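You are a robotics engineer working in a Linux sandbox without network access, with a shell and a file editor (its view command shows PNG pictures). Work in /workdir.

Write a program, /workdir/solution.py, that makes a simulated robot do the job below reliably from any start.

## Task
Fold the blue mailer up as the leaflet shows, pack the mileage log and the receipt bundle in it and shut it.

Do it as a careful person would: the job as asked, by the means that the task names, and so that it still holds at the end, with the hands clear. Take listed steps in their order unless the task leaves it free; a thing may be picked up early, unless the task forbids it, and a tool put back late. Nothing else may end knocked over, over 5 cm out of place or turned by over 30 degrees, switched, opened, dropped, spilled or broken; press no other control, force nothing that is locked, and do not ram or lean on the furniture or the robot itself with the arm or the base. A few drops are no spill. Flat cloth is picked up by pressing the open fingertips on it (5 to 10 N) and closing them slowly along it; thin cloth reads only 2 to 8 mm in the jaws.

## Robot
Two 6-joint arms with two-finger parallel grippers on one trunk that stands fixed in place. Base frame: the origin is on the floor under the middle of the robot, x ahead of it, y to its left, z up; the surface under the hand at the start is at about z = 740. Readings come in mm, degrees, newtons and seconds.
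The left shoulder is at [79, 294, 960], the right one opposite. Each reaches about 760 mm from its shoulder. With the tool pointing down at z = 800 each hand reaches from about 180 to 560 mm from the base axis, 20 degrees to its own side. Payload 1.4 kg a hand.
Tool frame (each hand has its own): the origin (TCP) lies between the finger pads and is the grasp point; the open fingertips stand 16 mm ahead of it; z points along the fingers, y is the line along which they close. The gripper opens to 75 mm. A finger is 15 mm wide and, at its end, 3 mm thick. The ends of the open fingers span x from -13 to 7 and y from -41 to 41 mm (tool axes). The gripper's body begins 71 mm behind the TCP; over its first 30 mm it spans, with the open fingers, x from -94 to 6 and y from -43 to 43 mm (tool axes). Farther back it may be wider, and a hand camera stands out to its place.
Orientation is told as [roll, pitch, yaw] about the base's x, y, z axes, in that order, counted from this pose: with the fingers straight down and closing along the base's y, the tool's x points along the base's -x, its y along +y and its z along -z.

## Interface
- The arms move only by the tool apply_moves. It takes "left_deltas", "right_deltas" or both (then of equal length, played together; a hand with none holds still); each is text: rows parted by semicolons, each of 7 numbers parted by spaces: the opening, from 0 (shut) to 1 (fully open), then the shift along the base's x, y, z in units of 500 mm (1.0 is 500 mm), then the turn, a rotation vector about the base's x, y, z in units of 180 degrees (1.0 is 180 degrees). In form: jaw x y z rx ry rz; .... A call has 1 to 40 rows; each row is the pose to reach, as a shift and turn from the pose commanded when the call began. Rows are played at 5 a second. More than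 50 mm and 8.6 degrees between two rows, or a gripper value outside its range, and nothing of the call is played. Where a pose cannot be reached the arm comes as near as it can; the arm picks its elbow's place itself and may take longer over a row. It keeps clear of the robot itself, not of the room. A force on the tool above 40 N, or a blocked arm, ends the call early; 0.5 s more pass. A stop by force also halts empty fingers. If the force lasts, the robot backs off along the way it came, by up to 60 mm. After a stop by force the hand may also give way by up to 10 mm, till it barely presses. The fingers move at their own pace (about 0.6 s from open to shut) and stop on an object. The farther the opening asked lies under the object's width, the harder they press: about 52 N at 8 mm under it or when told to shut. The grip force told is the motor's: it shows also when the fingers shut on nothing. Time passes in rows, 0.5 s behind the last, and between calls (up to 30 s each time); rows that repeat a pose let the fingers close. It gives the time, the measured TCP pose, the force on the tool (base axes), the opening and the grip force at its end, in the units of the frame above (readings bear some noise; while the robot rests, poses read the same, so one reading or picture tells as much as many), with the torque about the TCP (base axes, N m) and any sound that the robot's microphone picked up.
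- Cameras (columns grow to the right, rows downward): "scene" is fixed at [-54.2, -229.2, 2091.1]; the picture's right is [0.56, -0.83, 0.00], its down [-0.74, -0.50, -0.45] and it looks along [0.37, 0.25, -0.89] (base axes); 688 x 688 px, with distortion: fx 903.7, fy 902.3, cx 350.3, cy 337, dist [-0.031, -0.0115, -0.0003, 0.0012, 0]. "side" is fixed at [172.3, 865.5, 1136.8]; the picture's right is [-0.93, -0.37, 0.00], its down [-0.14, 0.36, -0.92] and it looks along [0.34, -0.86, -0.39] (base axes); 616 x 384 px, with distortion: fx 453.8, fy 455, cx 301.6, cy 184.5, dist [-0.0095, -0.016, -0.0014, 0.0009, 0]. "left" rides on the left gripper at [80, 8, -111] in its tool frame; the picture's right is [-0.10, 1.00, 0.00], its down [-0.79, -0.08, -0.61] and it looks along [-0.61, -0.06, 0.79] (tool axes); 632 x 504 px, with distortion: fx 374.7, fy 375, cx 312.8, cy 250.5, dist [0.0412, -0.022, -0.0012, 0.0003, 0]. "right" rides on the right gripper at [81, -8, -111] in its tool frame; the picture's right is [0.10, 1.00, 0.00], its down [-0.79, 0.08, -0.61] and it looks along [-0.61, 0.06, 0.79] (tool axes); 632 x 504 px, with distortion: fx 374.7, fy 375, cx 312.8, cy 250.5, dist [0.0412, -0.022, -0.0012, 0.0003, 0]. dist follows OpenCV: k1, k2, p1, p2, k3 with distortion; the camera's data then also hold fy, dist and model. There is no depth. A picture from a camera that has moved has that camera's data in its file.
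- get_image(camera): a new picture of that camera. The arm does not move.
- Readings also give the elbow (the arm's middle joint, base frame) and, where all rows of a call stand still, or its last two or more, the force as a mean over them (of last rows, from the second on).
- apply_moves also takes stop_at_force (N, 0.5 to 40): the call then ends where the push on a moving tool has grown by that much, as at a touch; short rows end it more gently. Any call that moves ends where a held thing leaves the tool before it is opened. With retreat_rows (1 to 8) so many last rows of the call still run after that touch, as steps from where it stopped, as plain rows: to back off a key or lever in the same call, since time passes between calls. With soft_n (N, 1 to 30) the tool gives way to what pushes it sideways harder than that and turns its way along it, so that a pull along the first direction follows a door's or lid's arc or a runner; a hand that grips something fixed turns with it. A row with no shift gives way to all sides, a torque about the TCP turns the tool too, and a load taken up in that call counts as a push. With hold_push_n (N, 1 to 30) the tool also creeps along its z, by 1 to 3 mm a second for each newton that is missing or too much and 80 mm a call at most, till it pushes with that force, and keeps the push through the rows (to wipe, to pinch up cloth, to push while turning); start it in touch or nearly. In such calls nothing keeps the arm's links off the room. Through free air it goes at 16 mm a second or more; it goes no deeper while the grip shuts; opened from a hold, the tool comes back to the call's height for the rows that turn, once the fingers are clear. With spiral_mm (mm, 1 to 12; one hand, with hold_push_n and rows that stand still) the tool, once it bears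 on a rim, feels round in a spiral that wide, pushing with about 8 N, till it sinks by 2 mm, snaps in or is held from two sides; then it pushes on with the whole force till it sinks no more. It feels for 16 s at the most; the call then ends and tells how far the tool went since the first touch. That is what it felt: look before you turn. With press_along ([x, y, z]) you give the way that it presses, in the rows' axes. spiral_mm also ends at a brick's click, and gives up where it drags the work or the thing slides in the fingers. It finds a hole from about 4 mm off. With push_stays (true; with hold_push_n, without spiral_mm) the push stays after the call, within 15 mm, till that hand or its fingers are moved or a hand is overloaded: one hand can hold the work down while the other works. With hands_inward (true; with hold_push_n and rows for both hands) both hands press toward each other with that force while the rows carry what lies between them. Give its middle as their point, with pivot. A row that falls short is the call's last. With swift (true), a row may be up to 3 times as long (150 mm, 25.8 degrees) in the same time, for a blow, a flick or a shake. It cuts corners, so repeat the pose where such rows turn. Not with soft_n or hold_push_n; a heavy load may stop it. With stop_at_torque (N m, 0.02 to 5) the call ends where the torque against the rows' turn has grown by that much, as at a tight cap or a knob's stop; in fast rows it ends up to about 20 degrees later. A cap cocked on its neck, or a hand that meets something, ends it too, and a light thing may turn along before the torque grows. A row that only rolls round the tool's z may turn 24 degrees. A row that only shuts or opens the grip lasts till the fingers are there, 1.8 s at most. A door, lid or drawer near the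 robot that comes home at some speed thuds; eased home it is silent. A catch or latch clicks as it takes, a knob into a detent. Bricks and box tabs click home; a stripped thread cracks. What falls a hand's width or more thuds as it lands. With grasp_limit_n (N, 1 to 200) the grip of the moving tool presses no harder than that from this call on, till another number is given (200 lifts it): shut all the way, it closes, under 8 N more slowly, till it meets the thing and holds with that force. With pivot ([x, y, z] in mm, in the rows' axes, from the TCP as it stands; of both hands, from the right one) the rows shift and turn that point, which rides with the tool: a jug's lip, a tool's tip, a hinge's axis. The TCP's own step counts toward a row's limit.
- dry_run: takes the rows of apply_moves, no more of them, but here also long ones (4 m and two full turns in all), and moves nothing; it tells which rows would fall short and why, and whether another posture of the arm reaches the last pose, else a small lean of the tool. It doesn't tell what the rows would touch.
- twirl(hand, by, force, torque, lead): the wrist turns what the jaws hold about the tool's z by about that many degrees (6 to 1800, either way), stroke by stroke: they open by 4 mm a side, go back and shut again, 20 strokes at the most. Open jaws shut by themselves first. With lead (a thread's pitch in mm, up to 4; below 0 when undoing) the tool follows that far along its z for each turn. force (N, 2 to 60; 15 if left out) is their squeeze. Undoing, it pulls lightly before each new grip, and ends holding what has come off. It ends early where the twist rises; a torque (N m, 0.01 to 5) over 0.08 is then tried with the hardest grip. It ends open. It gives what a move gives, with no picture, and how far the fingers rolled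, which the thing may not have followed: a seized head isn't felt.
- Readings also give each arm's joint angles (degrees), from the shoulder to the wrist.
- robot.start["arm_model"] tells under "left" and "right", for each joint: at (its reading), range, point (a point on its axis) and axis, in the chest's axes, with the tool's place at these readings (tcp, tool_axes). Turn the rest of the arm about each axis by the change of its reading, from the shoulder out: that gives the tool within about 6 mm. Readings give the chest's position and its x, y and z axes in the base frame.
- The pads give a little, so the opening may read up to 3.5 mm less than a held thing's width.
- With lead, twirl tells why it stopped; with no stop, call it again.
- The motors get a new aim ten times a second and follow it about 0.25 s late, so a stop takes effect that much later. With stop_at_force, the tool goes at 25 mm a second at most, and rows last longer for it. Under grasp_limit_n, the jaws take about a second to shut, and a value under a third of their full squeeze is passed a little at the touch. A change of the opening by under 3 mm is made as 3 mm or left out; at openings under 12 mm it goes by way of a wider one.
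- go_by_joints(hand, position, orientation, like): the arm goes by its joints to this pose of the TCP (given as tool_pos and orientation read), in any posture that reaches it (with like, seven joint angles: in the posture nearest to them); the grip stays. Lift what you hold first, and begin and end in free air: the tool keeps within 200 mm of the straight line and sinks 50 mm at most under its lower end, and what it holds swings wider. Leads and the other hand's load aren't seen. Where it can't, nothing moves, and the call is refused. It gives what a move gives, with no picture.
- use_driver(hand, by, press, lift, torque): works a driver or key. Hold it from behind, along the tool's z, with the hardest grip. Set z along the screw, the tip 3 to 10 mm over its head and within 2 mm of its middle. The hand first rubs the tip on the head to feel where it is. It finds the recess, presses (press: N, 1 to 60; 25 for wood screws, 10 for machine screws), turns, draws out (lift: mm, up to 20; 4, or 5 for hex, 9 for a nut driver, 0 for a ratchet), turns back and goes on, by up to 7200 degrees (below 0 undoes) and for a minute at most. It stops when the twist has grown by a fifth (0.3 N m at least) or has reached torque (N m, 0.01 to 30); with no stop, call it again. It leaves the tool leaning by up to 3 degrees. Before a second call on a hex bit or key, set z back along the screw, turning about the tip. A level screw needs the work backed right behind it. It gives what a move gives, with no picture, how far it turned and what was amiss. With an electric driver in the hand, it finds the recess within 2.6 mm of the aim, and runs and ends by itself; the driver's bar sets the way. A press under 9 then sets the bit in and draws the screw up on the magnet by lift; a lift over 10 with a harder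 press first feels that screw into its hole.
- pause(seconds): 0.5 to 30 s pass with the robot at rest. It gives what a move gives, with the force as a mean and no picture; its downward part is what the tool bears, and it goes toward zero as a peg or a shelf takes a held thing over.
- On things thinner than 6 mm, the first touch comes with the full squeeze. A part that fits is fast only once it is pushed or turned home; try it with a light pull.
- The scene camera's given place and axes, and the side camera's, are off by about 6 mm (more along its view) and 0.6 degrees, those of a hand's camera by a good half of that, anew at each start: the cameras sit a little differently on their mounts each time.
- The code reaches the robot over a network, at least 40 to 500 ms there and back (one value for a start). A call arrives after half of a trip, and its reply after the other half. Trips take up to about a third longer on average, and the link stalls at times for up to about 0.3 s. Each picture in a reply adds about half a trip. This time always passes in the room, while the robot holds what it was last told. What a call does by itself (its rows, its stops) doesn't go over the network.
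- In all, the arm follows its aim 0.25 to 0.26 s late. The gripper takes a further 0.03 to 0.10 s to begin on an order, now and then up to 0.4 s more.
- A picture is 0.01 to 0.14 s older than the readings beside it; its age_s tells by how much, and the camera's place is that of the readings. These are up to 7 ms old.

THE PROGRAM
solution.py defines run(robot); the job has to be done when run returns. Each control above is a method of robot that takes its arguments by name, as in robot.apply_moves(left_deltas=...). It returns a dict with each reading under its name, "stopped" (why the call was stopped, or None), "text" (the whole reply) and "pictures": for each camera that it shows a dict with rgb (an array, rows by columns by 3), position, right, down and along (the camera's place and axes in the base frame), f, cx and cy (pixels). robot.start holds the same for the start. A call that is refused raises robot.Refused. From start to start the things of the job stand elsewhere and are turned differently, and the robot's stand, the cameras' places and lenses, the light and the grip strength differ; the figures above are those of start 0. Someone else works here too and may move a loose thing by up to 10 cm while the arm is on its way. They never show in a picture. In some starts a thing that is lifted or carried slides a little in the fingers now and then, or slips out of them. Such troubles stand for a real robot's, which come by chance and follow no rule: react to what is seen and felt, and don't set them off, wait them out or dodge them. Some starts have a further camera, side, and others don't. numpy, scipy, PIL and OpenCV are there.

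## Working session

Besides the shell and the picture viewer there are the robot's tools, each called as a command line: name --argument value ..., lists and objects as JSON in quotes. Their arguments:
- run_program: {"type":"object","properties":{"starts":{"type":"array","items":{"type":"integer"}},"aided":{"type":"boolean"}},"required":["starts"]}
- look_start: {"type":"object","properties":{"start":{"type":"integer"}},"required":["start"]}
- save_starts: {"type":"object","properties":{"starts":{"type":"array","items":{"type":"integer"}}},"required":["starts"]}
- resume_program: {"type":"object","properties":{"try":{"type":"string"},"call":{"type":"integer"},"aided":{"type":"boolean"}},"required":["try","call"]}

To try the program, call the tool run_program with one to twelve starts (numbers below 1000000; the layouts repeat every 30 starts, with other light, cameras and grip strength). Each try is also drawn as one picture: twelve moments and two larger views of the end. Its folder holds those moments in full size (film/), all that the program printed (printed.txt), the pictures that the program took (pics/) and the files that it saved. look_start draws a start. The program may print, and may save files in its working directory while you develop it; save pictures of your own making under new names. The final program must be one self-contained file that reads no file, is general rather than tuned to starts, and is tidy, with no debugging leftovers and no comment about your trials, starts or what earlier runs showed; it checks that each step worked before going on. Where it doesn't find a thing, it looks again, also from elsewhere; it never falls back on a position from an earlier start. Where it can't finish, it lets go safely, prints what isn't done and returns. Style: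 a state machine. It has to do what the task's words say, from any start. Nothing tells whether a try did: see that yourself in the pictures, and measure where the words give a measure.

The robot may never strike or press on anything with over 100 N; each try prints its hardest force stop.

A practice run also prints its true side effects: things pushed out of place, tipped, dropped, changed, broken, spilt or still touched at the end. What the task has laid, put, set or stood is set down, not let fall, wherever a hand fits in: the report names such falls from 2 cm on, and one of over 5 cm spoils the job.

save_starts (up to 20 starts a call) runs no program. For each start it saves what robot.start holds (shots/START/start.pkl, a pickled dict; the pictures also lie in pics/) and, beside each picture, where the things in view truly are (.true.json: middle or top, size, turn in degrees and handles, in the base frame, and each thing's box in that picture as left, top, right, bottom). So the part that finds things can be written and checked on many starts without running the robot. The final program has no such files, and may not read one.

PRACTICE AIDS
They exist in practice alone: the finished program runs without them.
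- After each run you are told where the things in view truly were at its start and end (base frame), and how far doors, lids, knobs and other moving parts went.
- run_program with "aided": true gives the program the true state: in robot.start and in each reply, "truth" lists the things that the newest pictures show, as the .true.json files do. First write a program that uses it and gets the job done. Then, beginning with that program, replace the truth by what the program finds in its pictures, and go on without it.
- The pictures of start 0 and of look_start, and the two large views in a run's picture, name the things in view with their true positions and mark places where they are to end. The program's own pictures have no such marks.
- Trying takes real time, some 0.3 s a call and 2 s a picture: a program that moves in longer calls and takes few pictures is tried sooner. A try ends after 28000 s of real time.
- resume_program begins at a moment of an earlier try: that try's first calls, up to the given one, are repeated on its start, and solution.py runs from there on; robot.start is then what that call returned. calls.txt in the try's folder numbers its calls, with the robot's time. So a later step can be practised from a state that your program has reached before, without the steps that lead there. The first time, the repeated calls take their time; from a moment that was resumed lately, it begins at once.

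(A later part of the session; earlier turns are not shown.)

```bash
cd /workdir; cat src/c_vision.py
```

```text
# ---------------------------------------------------------------- pictures

class Picture:
    def __init__(self, name, data):
        self.name, self.rgb = name, np.asarray(data['rgb'])
        self.pose = frame(squared_up(np.array([data['right'], data['down'], data['along']], float).T), data['position'])
        self.focal = np.array([data['f'], data.get('fy', data['f'])], float)
        self.centre = np.array([data['cx'], data['cy']], float)
        self.dist = np.array(data.get('dist', [0] * 5), float)
        r, g, b = np.moveaxis(self.rgb.astype(np.float32), 2, 0)
        light = 2 * b + g + r
        self.blue = cv2.GaussianBlur((2 * b - g - r - 0.04 * light) / (cv2.GaussianBlur(light, (0, 0), 3) + 40),
                                     (0, 0), 0.7)
        self.hidden = np.zeros(self.blue.shape, np.uint8)
        self.joints = self.mount = self.width = None

    def project(self, points):
        """Pixels of points given in the camera's own axes."""
        z = np.maximum(points[..., 2], 1e-3)
        x, y = points[..., 0] / z, points[..., 1] / z
        k1, k2, p1, p2, k3 = self.dist
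        r2 = np.minimum(x * x + y * y, 2.0)
        g = 1 + r2 * (k1 + r2 * (k2 + r2 * k3))
        return self.centre + self.focal * np.stack([x * g + 2 * p1 * x * y + p2 * (r2 + 2 * x * x),
                                                    y * g + 2 * p2 * x * y + p1 * (r2 + 2 * y * y)], -1)

    def shows(self, pixels, margin=4):
        h, w = self.blue.shape
        inside = np.all((pixels > margin) & (pixels < [w - 1 - margin, h - 1 - margin]), -1)
        index = np.clip(pixels, 0, [w - 1, h - 1]).astype(int)
        return inside & (self.hidden[index[..., 1], index[..., 0]] == 0)

    def hide(self, hulls, grow=15):
        """Marks what lies behind convex bodies, given in the camera's axes."""
        mask = np.zeros_like(self.hidden)
        for hull in hulls:
            if hull[:, 2].min() > 5:
                cv2.fillConvexPoly(mask, cv2.convexHull(np.clip(self.project(hull), -3e3, 3e3).astype(np.int32)), 1)
        self.hidden |= cv2.dilate(mask, np.ones((grow, grow), np.uint8))


def sample(image, pixels):
    pixels = pixels.astype(np.float32)
    return cv2.remap(image, pixels[..., 0], pixels[..., 1], cv2.INTER_LINEAR, borderMode=cv2.BORDER_REPLICATE)


def edge_response(image, pixels, normals, radius):
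    """How much the image falls off across each edge at offsets from -radius to radius, and its value beyond."""
    offsets = np.arange(-radius - 2, radius + 3.0)
    line = pixels[:, None] + normals[:, None] * offsets[:, None]
    along = (normals[:, ::-1] * [-2, 2])[:, None]
    profile = (sample(image, line - along) + sample(image, line) + sample(image, line + along)) / 3
    beyond = (profile[:, 3:-1] + profile[:, 4:]) / 2
    return (profile[:, :-4] + profile[:, 1:-3]) / 2 - beyond, np.minimum(profile[:, 3:-1], profile[:, 4:])


def find_edges(image, pixels, normals, radii):
    """Offset of the best step from blue to not blue along each normal, and whether there is one."""
    radius = int(radii.max()) + 1
    step, beyond = edge_response(image, pixels, normals, radius)
    far = np.arange(-radius, radius + 1) / radii[:, None]
    score = np.where((np.abs(far) <= 1) & (beyond < 0.16), np.minimum(step, 0.3) * (1 - 0.5 * far ** 2), 0)
    score[:, 1:-1] *= (step[:, 1:-1] >= step[:, :-2]) & (step[:, 1:-1] >= step[:, 2:])
    best, rows = score[:, 1:-1].argmax(1) + 1, np.arange(len(pixels))
    a, b, c = step[rows, best - 1], step[rows, best], step[rows, best + 1]
    return best - radius + np.clip(0.5 * (a - c) / np.minimum(a - 2 * b + c, -1e-6), -1, 1), score[rows, best] > 0.05


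def hand_hulls(width):
    """The fingers, their carriage, the motor and the camera as convex bodies in the tool's frame."""
    finger = [(6, 0, 16), (6, 2, 16), (-5, 0, 16), (-5, 2, 16), (6, 0, -58), (6, 24, -58), (-70, 0, -45), (-70, 18, -45),
              (-94, 0, -60), (-94, 24, -60)]

    def block(xs, ys, zs):
        return np.array([(x, y, z) for x in xs for y in ys for z in zs], float)

    half = max(43, width / 2 + 24)
    return [(np.array(finger, float) + [0, width / 2, 0]) * [1, s, 1] for s in (1, -1)] + [
        block((6, -94), (-half, half), (-58, -82)), block((-12, -76), (-32, 32), (-82, -200)),
        block((-12, 96), (-18, 18), (-98, -130))]


def find_fingertips(picture, camera):
    """Pairs of a fingertip (tool's frame) and its pixel, found by the finger's outline."""
    light = cv2.GaussianBlur(np.log(picture.rgb[..., 1:].astype(np.float32).sum(2) + 40), (0, 0), 0.8)
    found, back = [], inv(camera)
    shifts = np.stack(np.meshgrid(np.arange(-18, 18.1, 0.5), np.arange(-18, 18.1, 0.5)), -1).reshape(-1, 2)
    for s in (1, -1):
        corners = np.array([(5.5, 6.8, -7), (5.5, 1.7, 16), (5.5, 0, 16), (-4.5, 0, 16), (-19, 0, 1)])
        corners = (corners + [0, picture.width / 2, 0]) * [1, s, 1]
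        outline = picture.project(put(back, corners))
        score = 0
        for a, b, n in zip(outline, outline[1:], (8, 3, 4, 4)):
            normal = unit((b - a)[::-1] * [-s, s])
            at = shifts[:, None] + a + (b - a) * ((np.arange(n) + 0.5) / n)[:, None]
            score = score + np.clip(sample(light, at + 1.2 * normal) - sample(light, at - 1.2 * normal), -0.1, 0.6).sum(1)
        if score.max() > 3.5:
            found.append((corners[2], outline[2] + shifts[score.argmax()]))
    return found


def find_blank(picture, camera, xs, ys, yaws):
    """Best place (x, y, yaw) of the flat blank's outline on the blue in a picture, and how well it fits."""
    step, pad = 4.0, 64
    grid = np.stack(np.meshgrid(np.arange(xs[0] - pad * step, xs[1] + pad * step + 1, step),
                                np.arange(ys[0] - pad * step, ys[1] + pad * step + 1, step), indexing='ij'), -1)
    seen = put(inv(camera), np.dstack([grid, np.full(grid.shape[:2], TABLE + CARD)]))
    pixels = picture.project(seen)
    r, g, b = np.moveaxis(sample(cv2.GaussianBlur(picture.rgb, (0, 0), 1), pixels).astype(np.float32), 2, 0)
    known = picture.shows(pixels) & (seen[..., 2] > 20)
    blue = known & (sample(picture.blue, pixels) > 0.14) & (b > 50)
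    green = known & ~blue & (g > r + 0.08 * g) & (g > 0.93 * b) & (g > 30)
    local = np.stack(np.meshgrid(*[np.arange(-pad, pad + 1) * step] * 2, indexing='ij'), -1)
    best = (-np.inf, None)
    for yaw in yaws:
        inside = (panel_at(local @ rot(EZ * yaw)[:2, :2]) != 255).astype(np.uint8)
        rim = cv2.dilate(inside, np.ones((9, 9), np.uint8)) - inside
        score = cv2.matchTemplate(blue.astype(np.float32) - green, inside.astype(np.float32) - rim, cv2.TM_CCORR)
        i, j = np.unravel_index(score.argmax(), score.shape)
        if score[i, j] / inside.sum() > best[0]:
            best = (score[i, j] / inside.sum(), np.array([xs[0] + i * step, ys[0] + j * step, yaw]))
    return best[1], best[0]


# ---------------------------------------------------------------- what the robot believes

Edges = namedtuple('Edges', 'panel world pixels normals gradient')


class Belief:
    """A Kalman filter over the arms' and cameras' errors, the mailer's place and its fold angles."""

    OFFSETS = {'left': slice(0, 6), 'right': slice(15, 21)}
    FOOT = {'left': slice(6, 9), 'right': slice(21, 24)}
    MOUNT = {'left': slice(9, 15), 'right': slice(24, 30), 'scene': slice(30, 36)}
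    PLACE, FOLDS = slice(36, 39), slice(39, 39 + len(CREASES))

    def __init__(self, arms):
        self.arms = arms
        per_arm = [2.2] * 6 + [3] * 3 + [3, 3, 8] + [0.3] * 3
        spread = np.array(per_arm * 2 + [6, 6, 18, 0.5, 0.5, 0.5] + [300, 300, 40] + [0.1] * len(CREASES))
        self.x, self.cov = np.zeros(len(spread)), np.diag(spread ** 2.0)
        self.last_joints = {}

    def mailer(self):
        x, y, yaw = self.x[self.PLACE]
        return frame(rot(EZ * yaw), [x, y, TABLE])

    def angles(self):
        return dict(zip(CREASES, self.x[self.FOLDS]))

    def angle(self, name):
        return self.x[self.FOLDS][CREASES.index(name)]

    def spread(self, name):
        return math.sqrt(np.diag(self.cov)[self.FOLDS][CREASES.index(name)])

    def expect(self, name, angle, spread):
        i = self.FOLDS.start + CREASES.index(name)
        self.x[i], self.cov[i], self.cov[:, i] = angle, 0, 0
        self.cov[i, i] = spread ** 2

    def loosen(self, part, spread):
        self.cov[part, part] += np.diag(np.square(spread))

    def tool(self, hand, joints):
        return frame(p=self.x[self.FOOT[hand]]) @ self.arms[hand].forward(joints + self.x[self.OFFSETS[hand]])

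    def joints_for(self, hand, pose, near):
        offsets = self.x[self.OFFSETS[hand]]
        q, error = self.arms[hand].solve(frame(p=-self.x[self.FOOT[hand]]) @ pose, near + offsets)
        return q - offsets, error

    def mount_error(self, name):
        error = self.x[self.MOUNT[name]]
        return frame(rot(error[3:]), error[:3])

    def camera(self, picture):
        if picture.name in HANDS:
            return self.tool(picture.name, picture.joints) @ picture.mount @ self.mount_error(picture.name)
        return picture.pose @ self.mount_error(picture.name)

    def update(self, J, residual, noise):
        gain = self.cov @ J.T @ inv(J @ self.cov @ J.T + np.eye(len(J)) * noise ** 2)
        self.x = self.x + gain @ residual
        self.cov = self.cov - gain @ J @ self.cov

    def see_fingertips(self, picture):
        part = self.MOUNT[picture.name]
        for tip, pixel in find_fingertips(picture, picture.mount @ self.mount_error(picture.name)):
            def shown(error):
                return picture.project(put(inv(picture.mount @ frame(rot(error[3:]), error[:3])), tip))
            J, error = np.zeros((2, len(self.x))), self.x[part]
            J[:, part] = np.array([(shown(error + 0.01 * e) - shown(error)) / 0.01 for e in np.eye(6)]).T
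            miss = pixel - shown(error)
            if miss @ inv(J @ self.cov @ J.T + np.eye(2)) @ miss < 16:
                self.update(J, miss, 1.0)

    def edges(self, picture, camera, mailer, angles):
        """The cut edges that should show as the end of a blue face."""
        poses = {name: mailer @ pose for name, pose in unfolded(angles).items()}
        stack, eye = np.array([poses[name] for name in NAMES])[EDGE_PANEL], camera[:3, 3]
        middle = np.einsum('nij,nj->ni', stack[:, :3, :3], EDGE_PLACE) + stack[:, :3, 3]
        out = np.einsum('nij,nj->ni', stack[:, :3, :3], EDGE_OUT)
        sight = unit(eye - middle)
        facing = np.sum(stack[:, :3, 2] * sight, 1)
        face = stack[:, :3, 2] * np.sign(facing)[:, None]
        world, back = middle + face * CARD / 2, inv(camera)
        local = put(back, world)
        pixels = picture.project(local)
        motion = np.stack([picture.project(local + 0.1 * back[:3, k]) - pixels for k in range(3)], -1) / 0.1
        along = np.einsum('nij,nj->ni', motion, np.cross(face, out))
        normals = unit(along[:, ::-1] * [-1, 1] + 1e-9)
        gradient = np.einsum('ni,nij->nj', normals, motion)
        sign = np.sign(np.sum(gradient * out, 1))[:, None]
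        normals, gradient = normals * sign, gradient * sign
        cut_shows = -CARD * np.sum(gradient * face, 1) > 2
        clear = first_hit(poses, eye, middle - 1.5 * out)[1] == EDGE_PANEL
        share, _ = first_hit(poses, eye, world + 4 * unit(gradient))
        ok = clear & (np.isinf(share) | cut_shows & (share > 1.02)) & (np.abs(facing) > 0.15)
        ok &= (local[:, 2] > 30) & picture.shows(pixels)
        return Edges(EDGE_PANEL[ok], world[ok], pixels[ok], normals[ok], gradient[ok]), poses

    def edge_jacobian(self, picture, camera, edges, poses):
        """How far each edge moves along its normal, in pixels, with each part of the state."""
        J = np.zeros((len(edges.panel), len(self.x)))

        def turning(points, axes):
            return np.radians(np.einsum('nk,njk->nj', edges.gradient, np.cross(axes, edges.world[:, None] - points)))

        J[:, self.MOUNT[picture.name]] = -np.c_[edges.gradient @ camera[:3, :3], turning(camera[:3, 3], camera[:3, :3].T)]
        if picture.name in HANDS:
            _, points, axes = self.arms[picture.name].chain(picture.joints + self.x[self.OFFSETS[picture.name]])
            J[:, self.OFFSETS[picture.name]] = -turning(points, axes)
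            J[:, self.FOOT[picture.name]] = -edges.gradient
        J[:, self.PLACE] = np.c_[edges.gradient[:, :2], turning(poses['base'][:3, 3], EZ[None])]
        hinges = np.array([put(poses[name], PANELS[name].hinge) for name in CREASES])
        axes = np.array([poses[name][:3, :3] @ np.cross(PANELS[name].out, EZ) for name in CREASES])
        J[:, self.FOLDS] = turning(hinges, axes) * CARRIED[edges.panel]
        return J

    def see_mailer(self, picture, reach=30, prior=None):
        """Fits the mailer's edges to a picture. Returns per panel how many edge points were due and were met."""
        if picture.name in HANDS:
            moved = np.abs(picture.joints - self.last_joints.get(picture.name, picture.joints))
            self.loosen(self.OFFSETS[picture.name], 0.04 + 0.15 * np.tanh(moved / 15))
            self.last_joints[picture.name] = picture.joints
        prior, weight, cov = (self.x if prior is None else prior), inv(self.cov), self.cov
        for limit in reach * np.array([1, 0.8, 0.6, 0.45, 0.3, 0.2, 0.15, 0.1, 0.1]):
            camera = self.camera(picture)
            edges, poses = self.edges(picture, camera, self.mailer(), self.angles())
            if len(edges.panel) < 10:
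                self.x = prior
                return np.zeros(len(NAMES)), np.zeros(len(NAMES))
            J = self.edge_jacobian(picture, camera, edges, poses)
            radii = np.clip(2.5 * np.sqrt(np.sum(J @ self.cov * J, 1)), 4, max(limit, 4))
            offsets, found = find_edges(picture.blue, edges.pixels, edges.normals, radii)
            found &= picture.shows(edges.pixels + offsets[:, None] * edges.normals)
            step, scale = np.zeros(len(prior)), np.maximum(1, radii / 5)
            for _ in range(4):
                w = found / (1 + ((offsets - J @ step) / scale) ** 2) / (1.5 * scale) ** 2
                cov = inv(weight + J.T @ (J * w[:, None]))
                step = cov @ (J.T @ (w * offsets) + weight @ (prior - self.x))
            self.x = self.x + step
        self.cov = (cov + cov.T) / 2
        met = found & (np.abs(offsets - J @ step) < 2)
        return np.bincount(edges.panel, minlength=len(NAMES)), np.bincount(edges.panel[met], minlength=len(NAMES))
```

```bash
cd /workdir; cat dev/dv.py; cat dev/fake.py; cat solution.py; cat lg
```

```text
from core import *
import pickle,os,time
np.set_printoptions(precision=1,suppress=True,linewidth=200)
FAKE=False
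def short(n): return ''.join(w[0] for w in n.split())
class Spy:
    """logs truth and odd texts"""
    def __init__(s,robot): s.calls=0; s.robot=robot; s.Refused=robot.Refused; s.start=robot.start; s.truth={}; s.fresh=[]; s.take(robot.start,True)
    def take(s,r,quiet=False):
        if r.get('truth'):
            s.fresh=[t['name'].replace('blue mailer ','') for t in r['truth']]; s.truth.update(zip(s.fresh,r['truth']))
        if 'left_tool_pos' in r:
            s.r=r; extra=[l[:150] for l in r['text'].split('\n') if l and not l.startswith(('t:','left_','right_','chest','left joints','right joints'))]
            if extra and not quiet: print('   >>',r['t'],extra)
        return r
    def __getattr__(s,n):
        f=getattr(s.robot,n)
        def call(**k):
            s.calls+=1; return s.take(f(**k))
        return call
    def angles(s):
        m=s.truth['blue mailer']
        return f"box {m['centre'][:2]} {m['yaw']+90:.0f} tilt {m['tilt']} "+' '.join(f"{short(n)}={s.truth[n]['now']:.0f}" for n in CREASES if n in s.fresh and abs(s.truth[n]['now'])>.6)
def overlay(b,pic):
    im=np.ascontiguousarray(pic.rgb[...,::-1]); im=(255*(im/255.)**.8).astype(np.uint8)
    e,_=b.edges(pic,b.camera(pic),b.mailer(),b.angles())
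    for u in e.pixels: cv2.circle(im,tuple(np.round(u*8).astype(int)),8,(0,255,255),-1,cv2.LINE_AA,3)
    return im
class Dev(Rig):
    def __init__(s,robot):
        s.n=0; s.spy=Spy(robot); super().__init__(s.spy)
    def picture(s,camera,tag=''):
        import copy
        pic=super().picture(camera); s.n+=1
        rec=dict(cam=camera,tag=tag,rgb=pic.rgb,position=pic.pose[:3,3],right=pic.pose[:3,0],down=pic.pose[:3,1],along=pic.pose[:3,2],f=pic.focal[0],fy=pic.focal[1],cx=pic.centre[0],cy=pic.centre[1],dist=pic.dist,
                 read={k:v for k,v in s.reading.items() if k not in('pictures','truth','text')},truth=dict(s.spy.truth),fresh=s.spy.fresh,x=s.belief.x.copy(),cov=s.belief.cov.copy(),hidden=np.packbits(pic.hidden))
        pickle.dump(rec,open(f'snap_{s.n:03d}_{camera}.pkl','wb')); return pic
    def snap(s,tag,*cams):
        for c in cams or('side',):
            r=s.spy.get_image(camera=c); s.n+=1
            pickle.dump(dict(r['pictures'][c],cam=c,tag=tag,read={k:v for k,v in s.reading.items() if k not in('pictures','truth','text')},truth=dict(s.spy.truth),fresh=s.spy.fresh,x=s.belief.x.copy(),cov=s.belief.cov.copy()),open(f'snap_{s.n:03d}_{c}.pkl','wb'))
        print(f"[{tag}] t={s.reading['t']:.0f}",s.spy.angles())
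    def say(s,tag,h=None,at=TIP):
        o=''
        if h:
            B=s.belief.mailer(); o=f"tip {put(inv(B)@s.tool(h),at)} F {B[:3,:3].T@np.array(s.reading.get(h+'_mean force',s.reading[h+'_ft_force']))} w {s.width(h)} g {s.reading[h+'_gripper_force']}"
        print(f' {tag}',s.spy.angles(),o)
    def take(s,r): s.reading=r
    def trust(s):
        for n in CREASES:
            if n in s.spy.truth: s.belief.expect(n,s.spy.truth[n]['now'],1)
    def save(s,tag):
        d={k:v for k,v in s.__dict__.items() if k not in('robot','spy')}; d['reading']={k:v for k,v in s.reading.items() if k!='pictures'}
        pickle.dump((d,s.spy.calls,s.spy.truth),open(f'state_{tag}.pkl','wb')); print('CP',tag,'call',s.spy.calls)
    @classmethod
    def load(cls,robot,run,tag):
        import glob
        s=cls.__new__(cls); s.robot=s.spy=Spy(robot)
        d,s.spy.calls,s.spy.truth=pickle.load(open(glob.glob(f'/workdir/runs/{run}*/state_{tag}.pkl')[0],'rb')); s.__dict__.update(d); return s
    def look(s,tag='',cam='side'):
        s.spy.get_image(camera=cam)
    def w(s,place,R,width=None,at=TIP,loads=()):
        B=s.belief.mailer(); return Way(B@frame(R,np.array(place,float)-R@at),width,[(B[:3,:3]@np.array(f,float),a) for f,a in loads])
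    def travel(s,**ways):
        paths={}
        for h,w in ways.items():
            qa=s.told_joints[h]; qb=s.order_for(h,w._replace(loads=()),qa); n=max(1,int(np.abs(qb-qa).max()/6))
            paths[h]=[Way(s.belief.tool(h,qa+(qb-qa)*u),w.width) for u in np.arange(1,n+1)/n]
        s.move(step=40,turn=8,**paths)
    def park(s,h): return Way(aim([270,SIDE[h]*430,950],-EZ,x=[-cos(30),-SIDE[h]*sin(30),0]),75)
    def calibrate(s):
        b=s.belief; s.travel(left=s.park('left'),right=s.park('right')); s.move(left=[s.goal['left']],hold=2)
        pic=s.picture('scene'); b.x[b.PLACE],sc=find_blank(pic,pic.pose,(100,600),(-300,500),np.arange(-60,61,3)); b.see_mailer(pic,8)
        for h in HANDS:
            sg=SIDE[h]
            for p,z,x in(((10,sg*20,170),(0,-sg*.15,-1),(-.3,sg,0)),((30,sg*70,110),(.1,-sg*.1,-1),(-1,sg*.3,0)),((-10,sg*30,90),(0,-sg*.5,-1),(0,sg,0))):
                B=b.mailer()
                for k in (0,.2,.4,.6):
                    w=Way(B@aim(p,np.array(z)+[.4*k,-sg*k,0],x=x),75)
                    if b.joints_for(h,w.pose,s.told_joints[h])[1]<.2: break
                s.travel(**{h:w}); s.move(**{h:[w]},hold=1); pic=s.picture(h); b.see_fingertips(pic); d,m=b.see_mailer(pic,45)
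            print(h,d.sum(),m.sum(),b.x[b.PLACE],b.x[b.OFFSETS[h]],b.x[b.MOUNT[h]][:3],'lag',s.told[h][:3,3]-s.read_pose(h)[:3,3])
            s.move(**{h:[Way(frame(p=[0,0,80])@w.pose)]},step=40); s.travel(**{h:s.park(h)})

def lean(tilt,az,cam):
    return rot(tilt*np.array([-sin(az),cos(az),0]))@aim([0,0,0],-EZ,x=[cos(cam),sin(cam),0])[:3,:3]
def moment(a,peak,k):
    peak=max(a,peak); return k*(a-max(0,.6*(peak-15)))
def lifted(w,dz): return Way(frame(p=[0,0,dz])@w.pose,w.width)
def pry(g,h,hinge,out,length,cam,top=40,press=24,Ft=2.5,back=11,mode='limit',lim=13,gap=9,out_load=8,check=False,lim2=20,da=5):
    """one-handed: inner finger pins the card just inside the crease, outer pad takes the edge."""
    b=g.belief; hinge=np.array([*hinge,0.]); out=np.array([*out,0.]); cam=np.array([*cam,0.])
    def way(a,inside,gap=0,press=0,under=0):
        B=b.mailer(); edge=hinge+(length+gap)*(out*cos(a)+EZ*sin(a))+.3*EZ; inner=hinge-inside*out+CARD*EZ; d=unit(edge-inner); w=norm(edge-inner)
        z=-unit(EZ-d*d[2]); f=-np.sign(np.cross(z,cam)@d)
        up=(EZ*cos(a)-out*sin(a))*(min(Ft,Ft*a/14) if a>0 else -out_load if press else 0)
        return Way(B@aim(inner,z,x=cam,at=pad(f,w)),min(75,w-under),[(B[:3,:3]@[0,0,-press],pad(f,w)),(B[:3,:3]@up,pad(-f,w))])
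    gap=min(gap,75-length-back); w0=way(0,back,gap)
    g.travel(**{h:lifted(w0,80)}); g.move(**{h:[lifted(w0,15)]},hold=1)
    d,m=b.see_mailer(g.picture(h))
    g.move(**{h:[way(0,back,gap),way(0,back,gap,press)]},step=8,hold=1)
    def sq(lim): g.move(**{h:[way(0,back,0,press)._replace(width=0)]},grip=lim,hold=5); g.say('squeezed %d'%lim,h); return g.width(h)
    def tips(tag):
        if FAKE or not check: return
        x,c=b.x.copy(),b.cov.copy(); b.loosen(b.OFFSETS[h],[.5]*6); b.loosen(b.PLACE,[3,3,1]); d,m=b.see_mailer(g.picture(h),20); M=inv(b.mailer())@g.tool(h)
        print('  ',tag,'true tips',put(M,pad(1,g.width(h))),put(M,pad(-1,g.width(h))),d.sum(),m.sum()); b.x,b.cov=x,c
    tips('landed')
    end=3
    if mode=='probe':
        w=sq(12)
        for i in range(2): g.take(g.spy.pause(seconds=1.5)); g.say('wait',h)
        sq(16)
        for u in(4,7,10):
            g.move(**{h:[way(0,back-u+2,0,press)._replace(width=w-u)]},grip=200,hold=1); g.say(u,h); g.take(g.spy.pause(seconds=1.5)); g.say('wait',h)
        g.move(**{h:[way(0,back,gap,5),lifted(w0,30)]}); return
    if mode=='limit':
        w=sq(lim); end=w+1-length; tips('squeezed')
        g.move(**{h:[way(a,end,0,press)._replace(width=0) for a in np.arange(da,top+1,da)]},turn=8.4,grip=lim2); g.say('top',h)
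    if mode=='steps':
        w=sq(10); inside=w+1-length; A=np.arange(0,top+1,5)
        g.move(**{h:[way(a,inside-2-3.2*int(a/12),0,press,3) for a in A]},turn=8,grip=200); g.say('top',h)
    g.snap('up',h)
    g.move(**{h:[way(top*.8,end,8,press),way(top*.5,end,16,8),lifted(way(top*.5,end,16),60)]},turn=4,step=15,grip=200); g.snap('end',h); g.trust(); b.loosen(b.PLACE,[2,2,.7])
def hold(g,h,p,R,F=25,width=0,up=90):
    w=g.w([*p,3],R,width)
    g.travel(**{h:lifted(w,up)}); g.move(**{h:[lifted(w,10)]},step=20); g.move(**{h:[w,w._replace(loads=[(-F*EZ,TIP)])]},step=8,hold=1)
def unhold(g,h,up=90):
    w=g.goal[h]; g.move(**{h:[lifted(w,0),lifted(w,up)]},step=15); g.travel(**{h:g.park(h)})
def settle(g,h,w,up=12,n=2):
    """comes down on a way, again with the miss taken out; returns the correction"""
    fix=np.zeros(3)
    for i in range(n):
        v=Way(frame(p=fix)@w.pose,w.width); g.move(**{h:[lifted(v,up),v]},step=7,hold=1)
        miss=put(w.pose,TIP)-put(g.tool(h),TIP); print('   miss',miss)
        if norm(miss[:2])<1: break
        fix=fix+miss*[1,1,0]
    return fix
def edge_lift(g,h,hinge,out,length,cam,top=45,N=12,k=5.5,gap=6,tilt=13,down=4,precise=False,side=0):
    b=g.belief; hinge=np.array([*hinge,0.]); out=np.array([*out,0.]); az=np.degrees(np.arctan2(out[1],out[0])); R=lean(tilt,az,cam)
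    def way(a,gap=0,N=0,T=0,dz=0):
        d=out*cos(a)+EZ*sin(a); n=EZ*cos(a)-out*sin(a)
        return g.w(hinge+(length+gap+1.7)*d+(.4+dz)*EZ,R,0,loads=[(-N*d+T*n,TIP)])
    w=way(0,gap); g.travel(**{h:lifted(w,70)}); g.move(**{h:[lifted(w,20)]},hold=1)
    b.loosen(b.PLACE,[1.5,1.5,.5]); b.see_mailer(g.picture(h))
    fix=settle(g,h,way(0,gap,dz=5)) if precise else np.zeros(3)
    sh=lambda w:w._replace(pose=frame(p=fix)@w.pose)
    g.move(**{h:[sh(way(0,gap)),sh(way(0,gap,0,-down)),sh(way(0,0,N,-down))]},step=7,hold=1); g.say('bite',h)
    g.move(**{h:[sh(way(a,0,N,moment(a,0,k)/length)) for a in np.arange(0,top+1,5)]},step=12); g.look(); g.say('top',h)
    g.move(**{h:[way(top*.6,0,N*.3),way(top*.5,14),lifted(way(top*.5,14),50)]}); g.snap('end',h); g.trust()

def sweep_front(g,h='left',Y=55,top=150,N=5,k=5.5,a0=10):
    b=g.belief; hinge=np.array([-WALL_X,Y,1.5]); out=-EX; R=lean(14,180,90)
    def way(a,r,N=0,T=0,off=3.5):
        d=out*cos(a)+EZ*sin(a); n=EZ*cos(a)-out*sin(a)
        return g.w(hinge+r*d-off*n,R,0,loads=[(-N*d+T*n,TIP)])
    w=g.w([-WALL_X-68,Y,0],R,0); g.travel(**{h:lifted(w,80)}); g.move(**{h:[lifted(w,20)]},hold=1)
    b.loosen(b.PLACE,[1.5,1.5,.5]); b.see_mailer(g.picture(h))
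    g.move(**{h:[w,w._replace(loads=[(-3*EZ,TIP)]),g.w([-WALL_X-55,Y,0],R,0,loads=[(-2*EZ+N*EX,TIP)])]},step=7,hold=1); g.look(); g.say('bite',h)
    for A in ([10,15,20,25,30],[35,40,50,60],[70,80,90],[100,110,120],list(range(130,top+1,10))):
        g.move(**{h:[way(a,np.interp(a,[10,60,120],[54,46,44]),N*np.interp(a,[30,60],[1,0]),moment(a,0,k)/50*min(1,(a-a0)/20)) for a in A]},step=8); g.look(); g.say(A[-1],h)
    g.snap('top','side')
    g.move(**{h:[way(a,46) for a in (130,110,90,70)]+[lifted(way(65,50),60)]},step=15); g.snap('end','side'); g.trust()

def straddle(g,hinge,out,cam,inside,roll,w,press=22,T=0,under=0):
    """inner fingertip on the card `inside` mm from the crease, tool rolled inward, opening w"""
    B=g.belief.mailer(); hinge=np.array([*hinge,CARD]); out=np.array([*out,0.]); cam=np.array([*cam,0.])
    d=out*cos(roll)+EZ*sin(roll); z=-unit(EZ-d*d[2]); f=-np.sign(np.cross(z,cam)@d)
    return Way(B@aim(hinge-inside*out,z,x=cam,at=pad(f,w)),max(0,w-under),[(B[:3,:3]@[0,0,-press],pad(f,w)),(B[:3,:3]@(EZ*cos(roll)-out*sin(roll))*T,pad(-f,w))])
def ratchet(g,h,hinge,out,cam,n=3,top=38,inside=6,lim=13):
    b=g.belief; S=lambda *a,**k:straddle(g,hinge,out,cam,inside,*a,**k)
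    w0=S(-2,72,0); g.travel(**{h:lifted(w0,80)}); g.move(**{h:[lifted(w0,25)]},hold=1)
    b.loosen(b.PLACE,[4,4,2]); b.see_mailer(g.picture(h)); w0=S(-2,72,0)
    g.move(**{h:[w0,S(-2,72)]},step=8,hold=1)
    for i in range(n):
        g.move(**{h:[S(-2,60,under=99)]},grip=lim,hold=6); w=g.width(h); g.look(); g.say('squeezed',h)
        if w<20: break
        g.move(**{h:[S(r,w,T=2.5*min(1,r/14),under=99) for r in np.arange(3,top+1,5)]},turn=8.4,grip=18); g.look(); g.say('top',h)
        g.move(**{h:[S(top*.6,w+8),S(-2,70)]},turn=6,grip=200); g.look(); g.say('back',h)
    g.move(**{h:[S(-2,70,0),lifted(S(-2,70,0),70)]}); g.look(); g.say('end',h); g.trust()

def page(g,a,r,Y,R,k=5.5,peak=0,share=1,off=3.2):
    d=EX*cos(a)+EZ*sin(a); n=EZ*cos(a)-EX*sin(a)
    return g.w(np.array([WALL_X,Y,1.5])+r*d-off*n,R,0,loads=[(share*n*max(0,moment(a,peak,k))/r,TIP)])

def dry(g,h,*poses):
    told=g.told[h]
    r=g.spy.robot.dry_run(**{h+'_deltas':';'.join(' '.join(f'{v:.6f}' for v in (1,*(p[:3,3]-told[:3,3])/500,*rotvec(p[:3,:3]@told[:3,:3].T)/180)) for p in poses)})
    return r

def find_slot(g,h,s,R,F=5):
    b=g.belief; W=lambda Y,z=3,F=0:g.w([0,s*Y,z],R,0,loads=[(-F*EZ,TIP)])
    g.travel(**{h:lifted(W(76),80)}); g.move(**{h:[lifted(W(76),25)]},hold=1); b.loosen(b.PLACE,[2,2,1]); b.see_mailer(g.picture(h))
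    def tap(Y):
        g.move(**{h:[W(Y,10),W(Y),W(Y,3,F)]},step=6,hold=1); p=put(inv(b.mailer())@g.tool(h),TIP); print('  tap',Y,p); return p
    ref=tap(68); fix=68-s*ref[1]
    for d in(0,2,-2,4,-4,1,-1):
        p=tap(76.8+d)
        if p[2]<ref[2]-1.6: return p
    raise Trouble('no slot')
"""kinematic dry run of exp.run: python3 fake.py"""
import dv,os,sys,core,numpy as np
from core import *
import clear
class Fake:
    class Refused(Exception): pass
    start={}
def play(s,rows,grip):
    for h,part in rows.items():
        prev=s.told[h]
        for pose,w,q in part:
            d=apart(prev,pose); prev=pose
            if d[0]>49 or d[1]>8.5: print('BIG ROW',d)
        s.told[h],s.told_width[h],s.told_joints[h]=part[-1]
    s.reading['t']+=len(part)*.2+.8
def rep(s,tag,*a,**k):
    B=inv(s.belief.mailer()); o=f'{tag}'
    for h in HANDS:
        w=s.goal[h]
        if norm((B@w.pose)[:2,3])<230 and w.pose[2,3]<930: o+=f"  {h[0].upper()} {put(B@w.pose,TIP)} q{s.told_joints[h].round()}"+clear.show('',B@w.pose,w.width,s.belief.angles(),5)
    print(o)
D=dv.Dev; D.play=play; D.snap=D.say=rep; D.look=D.save=D.trust=lambda *a,**k:None; D.picture=lambda *a,**k:None
D.tool=lambda s,h:s.goal[h].pose; D.joints=lambda s,h:s.told_joints[h]; D.width=lambda s,h:s.told_width[h] or s.lastw.get(h,0) if hasattr(s,'lastw') else max(s.told_width[h],55)
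Belief.see_mailer=lambda *a,**k:(np.ones(len(NAMES)),np.ones(len(NAMES))); Belief.see_fingertips=lambda *a:None
dv.FAKE=True
import exp; exp.FAKE=True; exp.run(Fake())
import sys; sys.path.insert(0,'/workdir/dev')
import exp
def run(robot):
    import io, contextlib, traceback
    with open('log.txt','w') as f, contextlib.redirect_stdout(f):
        try: exp.run(robot)
        except Exception: print(traceback.format_exc()[-700:])
#!/bin/bash
d=$(ls -d /workdir/runs/* | tail -1); echo $d; cat $d/log.txt
```

resume_program --try "032_start27" --call 106 --aided true

```text
start 27: the program ran to its end; ended at 255 s after 31 calls; force stops 0; side effects: records box is still touched; picture: runs/038_start27/film.png
truly, at the start (base frame, mm): blue mailer middle [377.0, 93.0, 741.0], turned -98.0 degrees; mileage log middle [536.0, -284.0, 752.0], turned -127.0 degrees; blue mailer inside top [381.0, 93.0, 743.0], turned -98.0 degrees; receipt bundle middle [461.0, -219.0, 752.0], turned -136.0 degrees; blue mailer front wall middle [304.0, 103.0, 741.0], turned to 0.0 degrees (shut 90.0, open 0.0); blue mailer right front ear middle [292.0, 4.0, 741.0], turned to -0.0 degrees (shut 90.0, open 0.0); blue mailer right outer wall middle [362.0, -17.0, 741.0], turned to -0.0 degrees (shut 90.0, open 0.0); blue mailer left front ear middle [319.0, 202.0, 741.0], turned to -0.0 degrees (shut 90.0, open 0.0); blue mailer back wall middle [451.0, 83.0, 741.0], turned to -0.0 degrees (shut 90.0, open 0.0); blue mailer left outer wall middle [392.0, 203.0, 741.0], turned to -0.0 degrees (shut 90.0, open 0.0); blue mailer right wall top middle [358.0, -47.0, 741.0], turned to -0.0 degrees (shut 90.0, open 0.0); blue mailer right back ear middle [436.0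, -15.0, 741.0], turned to 0.0 degrees (shut 90.0, open 0.0); blue mailer left wall top middle [396.0, 234.0, 741.0], turned to -0.0 degrees (shut 90.0, open 0.0); blue mailer right inner wall middle [354.0, -77.0, 741.0], turned to -0.0 degrees (shut 90.0, open 0.0); blue mailer left back ear middle [462.0, 183.0, 741.0], turned to 0.0 degrees (shut 90.0, open 0.0); blue mailer left inner wall middle [400.0, 264.0, 741.0], turned to -0.0 degrees (shut 90.0, open 0.0)
truly, at the end (base frame, mm): blue mailer middle [367.0, 70.0, 741.0], turned -109.0 degrees; mileage log middle [536.0, -284.0, 752.0], turned -127.0 degrees; blue mailer inside top [371.0, 69.0, 743.0], turned -109.0 degrees; receipt bundle middle [461.0, -219.0, 752.0], turned -136.0 degrees; blue mailer front wall middle [299.0, 93.0, 750.0], turned to 18.3 degrees (shut 90.0, open 0.0); blue mailer left outer wall middle [403.0, 175.0, 742.0], turned to 0.0 degrees (shut 90.0, open 0.0); blue mailer left front ear middle [332.0, 187.0, 750.0], turned to -0.0 degrees (shut 90.0, open 0.0); blue mailer left inner wall middle [423.0, 232.0, 744.0], turned to 5.9 degrees (shut 90.0, open 0.0); blue mailer back wall middle [438.0, 46.0, 742.0], turned to 0.0 degrees (shut 90.0, open 0.0); blue mailer left wall top middle [413.0, 204.0, 742.0], turned to -0.1 degrees (shut 90.0, open 0.0); blue mailer left back ear middle [468.0, 141.0, 742.0], turned to 0.9 degrees (shut 90.0, open 0.0); blue mailer right front ear middle [268.0, -2.0, 750.0], turned to 0.0 degrees (shut 90.0, open 0.0); blue mailer right outer wall middle [332.0, -35.0, 742.0], turned to 0.6 degrees (shut 90.0, open 0.0); blue mailer left lid wing middle [536.0, 109.0, 742.0], turned to 1.3 degrees (shut 90.0, open 0.0); blue mailer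 right back ear middle [404.0, -48.0, 742.0], turned to 0.6 degrees (shut 90.0, open 0.0); blue mailer lid middle [506.0, 23.0, 742.0], turned to 0.0 degrees (shut 90.0, open 0.0)
truly, parts that move: blue mailer front wall turns from 90 (shut) to 0 (open) degrees: 0 at the start, 0 to 18.3 on the way, 18.3 at the end; blue mailer right front ear turns from 90 (shut) to 0 (open) degrees: -0 at the start, -0 to -0 on the way, 0 at the end; blue mailer right outer wall turns from 90 (shut) to 0 (open) degrees: -0 at the start, -0 to 0.9 on the way, 0.6 at the end; blue mailer left front ear turns from 90 (shut) to 0 (open) degrees: -0 at the start, -0 to -0 on the way, -0 at the end; blue mailer back wall turns from 90 (shut) to 0 (open) degrees: -0 at the start, -0.1 to -0 on the way, 0 at the end; blue mailer left outer wall turns from 90 (shut) to 0 (open) degrees: -0 at the start, -0 to 0.9 on the way, 0 at the end; blue mailer right wall top turns from 90 (shut) to 0 (open) degrees: -0 at the start, -0 to 0.5 on the way, 0.5 at the end; blue mailer right back ear turns from 90 (shut) to 0 (open) degrees: 0 at the start, 0 to 0.6 on the way, 0.6 at the end
```

View /workdir/start0/pics/000_scene.png

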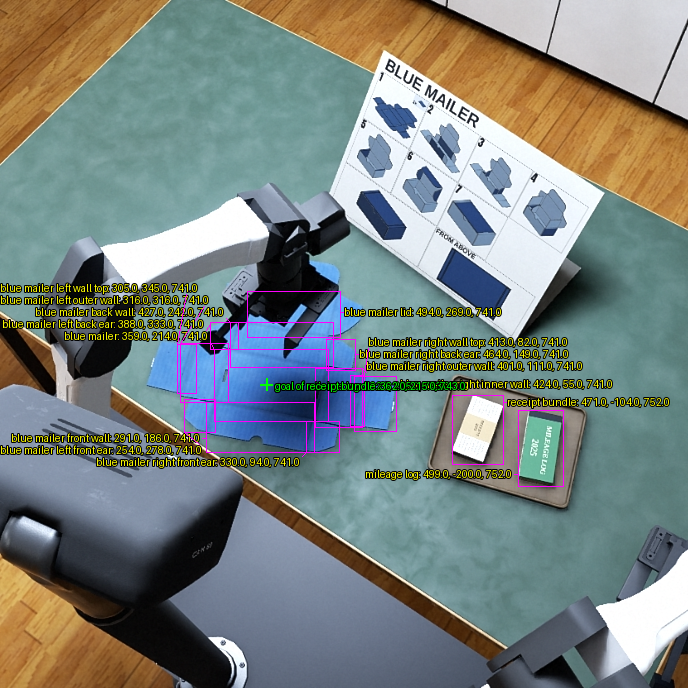

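```bash
cd /workdir; ./lg; python3 dev/sheet.py -n 3 -w 520; cat dev/sheet.py; cat dev/clear.py
```

```text
/workdir/runs/038_start27
[under] t=230 box [380.0, 84.0] -19 tilt 18 fw=18 lbe=4 low=1 liw=6 row=1
  box [380.0, 84.0] -19 tilt 18 fw=18 lbe=4 low=1 liw=6 row=1 tip [108.   74.7  13.5] F [3.2 5.2 0.4] w 0.0 g 39.1
[held] t=239 box [367.0, 70.0] -19 tilt 0 fw=18 lbe=1 llw=1 liw=6
  box [367.0, 70.0] -19 tilt 0 fw=18 lbe=1 llw=1 liw=6 tip [-15.8   3.7  -5.5] F [-1.2 -1.2 27.3] w 0.0 g 41.7
CP held call 117
 60 box [367.0, 70.0] -19 tilt 0 fw=18 lbe=1 llw=1 liw=6 tip [59.1 48.6 48.7] F [ 0.6  0.5 -0.2] w 0.0 g 38.8
[] t=241 box [367.0, 70.0] -19 tilt 0 fw=18 lbe=1 llw=1 liw=6
 90 box [367.0, 70.0] -19 tilt 0 fw=18 lbe=1 llw=1 liw=6 tip [21.2 45.5 47.3] F [-3.6 -1.7  1.5] w 0.0 g 38.9
 110 box [367.0, 70.0] -19 tilt 0 fw=18 lbe=1 llw=1 liw=6 tip [-1.7 48.1 38.3] F [ 3.9  1.3 -1.4] w 0.0 g 38.4
[] t=245 box [367.0, 70.0] -19 tilt 0 fw=18 lbe=1 llw=1 liw=6
 120 box [367.0, 70.0] -19 tilt 0 fw=18 lbe=1 llw=1 liw=6 tip [-10.6  49.4  31. ] F [1.2 0.8 0.3] w 0.0 g 39.0
 130 box [367.0, 70.0] -19 tilt 0 fw=18 lbe=1 llw=1 liw=6 tip [-17.7  52.4  21.6] F [ 2.3 -0.7 -0.1] w 0.0 g 38.8
 140 box [367.0, 70.0] -19 tilt 0 fw=18 lbe=1 llw=1 liw=6 tip [-20.9  55.6  13.6] F [ 1.2  0.7 -0.5] w 0.0 g 38.5
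[] t=249 box [367.0, 70.0] -19 tilt 0 fw=18 lbe=1 llw=1 liw=6
 150 box [367.0, 70.0] -19 tilt 0 fw=18 lbe=1 llw=1 liw=6 tip [-22.7  57.6   5.8] F [ 1.1 -0.3  0.9] w 0.0 g 38.8
[] t=250 box [367.0, 70.0] -19 tilt 0 fw=18 lbe=1 llw=1 liw=6
[end] t=254 box [367.0, 70.0] -19 tilt 0 fw=18 lbe=1 llw=1 liw=6
CP a call 137
/workdir/runs/038_start27
import sys,glob,pickle,cv2,numpy as np,os
def sheet(run,cams=None,sel=None,cols=3,w=632,out='/workdir/pics/v.png',crop=True):
    sys.path.insert(0,'/workdir/dev'); from lib import camT,proj,ap,inv
    ims=[]
    for f in sorted(glob.glob(run+'/snap_*.pkl')):
        n=int(os.path.basename(f).split('_')[1]); 
        if sel and not(sel[0]<=n<=sel[1]): continue
        p=pickle.load(open(f,'rb'))
        if cams and p['cam'] not in cams: continue
        im=np.ascontiguousarray(p['rgb'][...,::-1]); h=int(w*.8)
        if p['cam'] in('left','right'): im=cv2.resize(im[::-1,::-1],(w,h),interpolation=cv2.INTER_AREA)
        else:
            c=np.array(p['truth']['blue mailer']['centre'])+[0,0,40] if 'blue mailer' in p['truth'] else np.array([320,130,780.])
            Pc=ap(inv(camT(p)),c); u=proj(p,Pc); half=230*p['f']/Pc[2]; k=w/2/half
            im=cv2.warpAffine(im,np.array([[k,0,w/2-k*u[0]],[0,k,h/2-k*u[1]]]),(w,h),flags=cv2.INTER_CUBIC)
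        im=np.ascontiguousarray(im)
        im=(255*(im/255.)**.8).astype(np.uint8)
        cv2.putText(im,f"{n} {p['cam']} {p['tag']}",(4,18),0,.55,(0,0,0),3);cv2.putText(im,f"{n} {p['cam']} {p['tag']}",(4,18),0,.55,(0,255,255),1)
        ims.append(im)
    while len(ims)%cols: ims.append(ims[0]*0)
    cv2.imwrite(out,np.vstack([np.hstack(ims[i:i+cols]) for i in range(0,len(ims),cols)]))
if __name__=='__main__':
    import argparse; a=argparse.ArgumentParser(); a.add_argument('-r',default=None); a.add_argument('-c',default=''); a.add_argument('-s',type=int,nargs=2); a.add_argument('-n',type=int,default=3); a.add_argument('-w',type=int,default=500)
    a=a.parse_args(); run=sorted(glob.glob('/workdir/runs/'+(a.r or '')+'*'))[-1]; print(run)
    sheet(run,a.c.split(',') if a.c else None,a.s,a.n,a.w)
from core import *
from scipy.spatial import ConvexHull
import pickle,functools
np.set_printoptions(precision=1,suppress=True,linewidth=200)
def short(n): return ''.join(w[0] for w in n.split())
def card_samples(step=5):
    g=np.stack(np.meshgrid(np.arange(-102,242,step),np.arange(-200,201,step)),-1).reshape(-1,2).astype(float)
    k=panel_at(g); P=np.c_[g[k!=255],np.full((k!=255).sum(),1.5)]
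    return np.r_[k[k!=255],EDGE_PANEL],np.vstack([P,EDGE_PLACE])
CK,CP=card_samples()
def card(angles):
    po=unfolded(angles); S=np.array([po[n] for n in NAMES])[CK]
    return np.einsum('nij,nj->ni',S[:,:3,:3],CP)+S[:,:3,3]
@functools.cache
def planes(w): return [np.unique(ConvexHull(h).equations.round(4),axis=0) for h in hand_hulls(w)]
def gaps(pose,w,angles):
    P=put(inv(pose),card(angles)); D=np.array([(P@e[:,:3].T+e[:,3]).max(1) for e in planes(round(w))])-1.5
    out={n:(D[:,CK==k].min(),'ffbmc'[D[:,CK==k].min(1).argmin()]) for k,n in enumerate(NAMES)}
    out['Table']=(min(put(pose,h)[:,2].min() for h in hand_hulls(w)[2:]),'b')
    return out
def show(tag,pose,w,angles,lim=12):
    g=gaps(pose,w,angles); return f"{tag}: "+' '.join(f"{short(n)}={d:.0f}{c}" for n,(d,c) in g.items() if d<lim)
S=pickle.load(open('/workdir/shots/27/start.pkl','rb')); chest=np.array(S['chest position']).round()
ARMS={h:Arm(S['arm_model'][h],chest) for h in HANDS}
def ik(h,pose,q=None):
    a=ARMS[h]
    if q is None: q=a.solve(aim([300,SIDE[h]*200,900],-EZ,x=-EX),a.at)[0]
    q,e=a.solve(pose,q); return q,e
def box(x,y,yaw): return frame(rot(EZ*yaw),[x,y,TABLE])
def draw(items,angles,size=330):
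    """items: list of (pose,w)"""
    tiles=[]
    for R in (np.array([[0,-1,0],[-1,0,0]]),np.array([[1,0,0],[0,0,-1]]),np.array([[0,-1,0],[0,0,-1]])):
        im=np.full((size,size,3),255,np.uint8); k=size/460; o=np.array([size/2,size*.6 if R[1,0] else size*.85])
        f=lambda P:(P@R.T*k+o).astype(np.int32)
        po=unfolded(angles)
        for n in NAMES: cv2.polylines(im,[f(put(po[n],np.c_[PANELS[n].outline,0*PANELS[n].outline[:,0]+1.5]))],True,(200,80,0),1,cv2.LINE_AA)
        for (pose,w),c in zip(items,((0,0,200),(0,130,0),(0,0,0))):
            for h in hand_hulls(w): cv2.polylines(im,[cv2.convexHull(f(put(pose,h)))],True,c,1,cv2.LINE_AA)
        tiles.append(im)
    return np.hstack(tiles)
def lean(tilt,az,cam):
    """tool leaning by tilt toward azimuth az (0 = +X, 90 = +Y), camera toward azimuth cam"""
    return rot(tilt*np.array([-sin(az),cos(az),0]))@aim([0,0,0],-EZ,x=[cos(cam),sin(cam),0])[:3,:3]
def at(p,R,a=TIP): return frame(R,np.array(p,float)-R@a)
```

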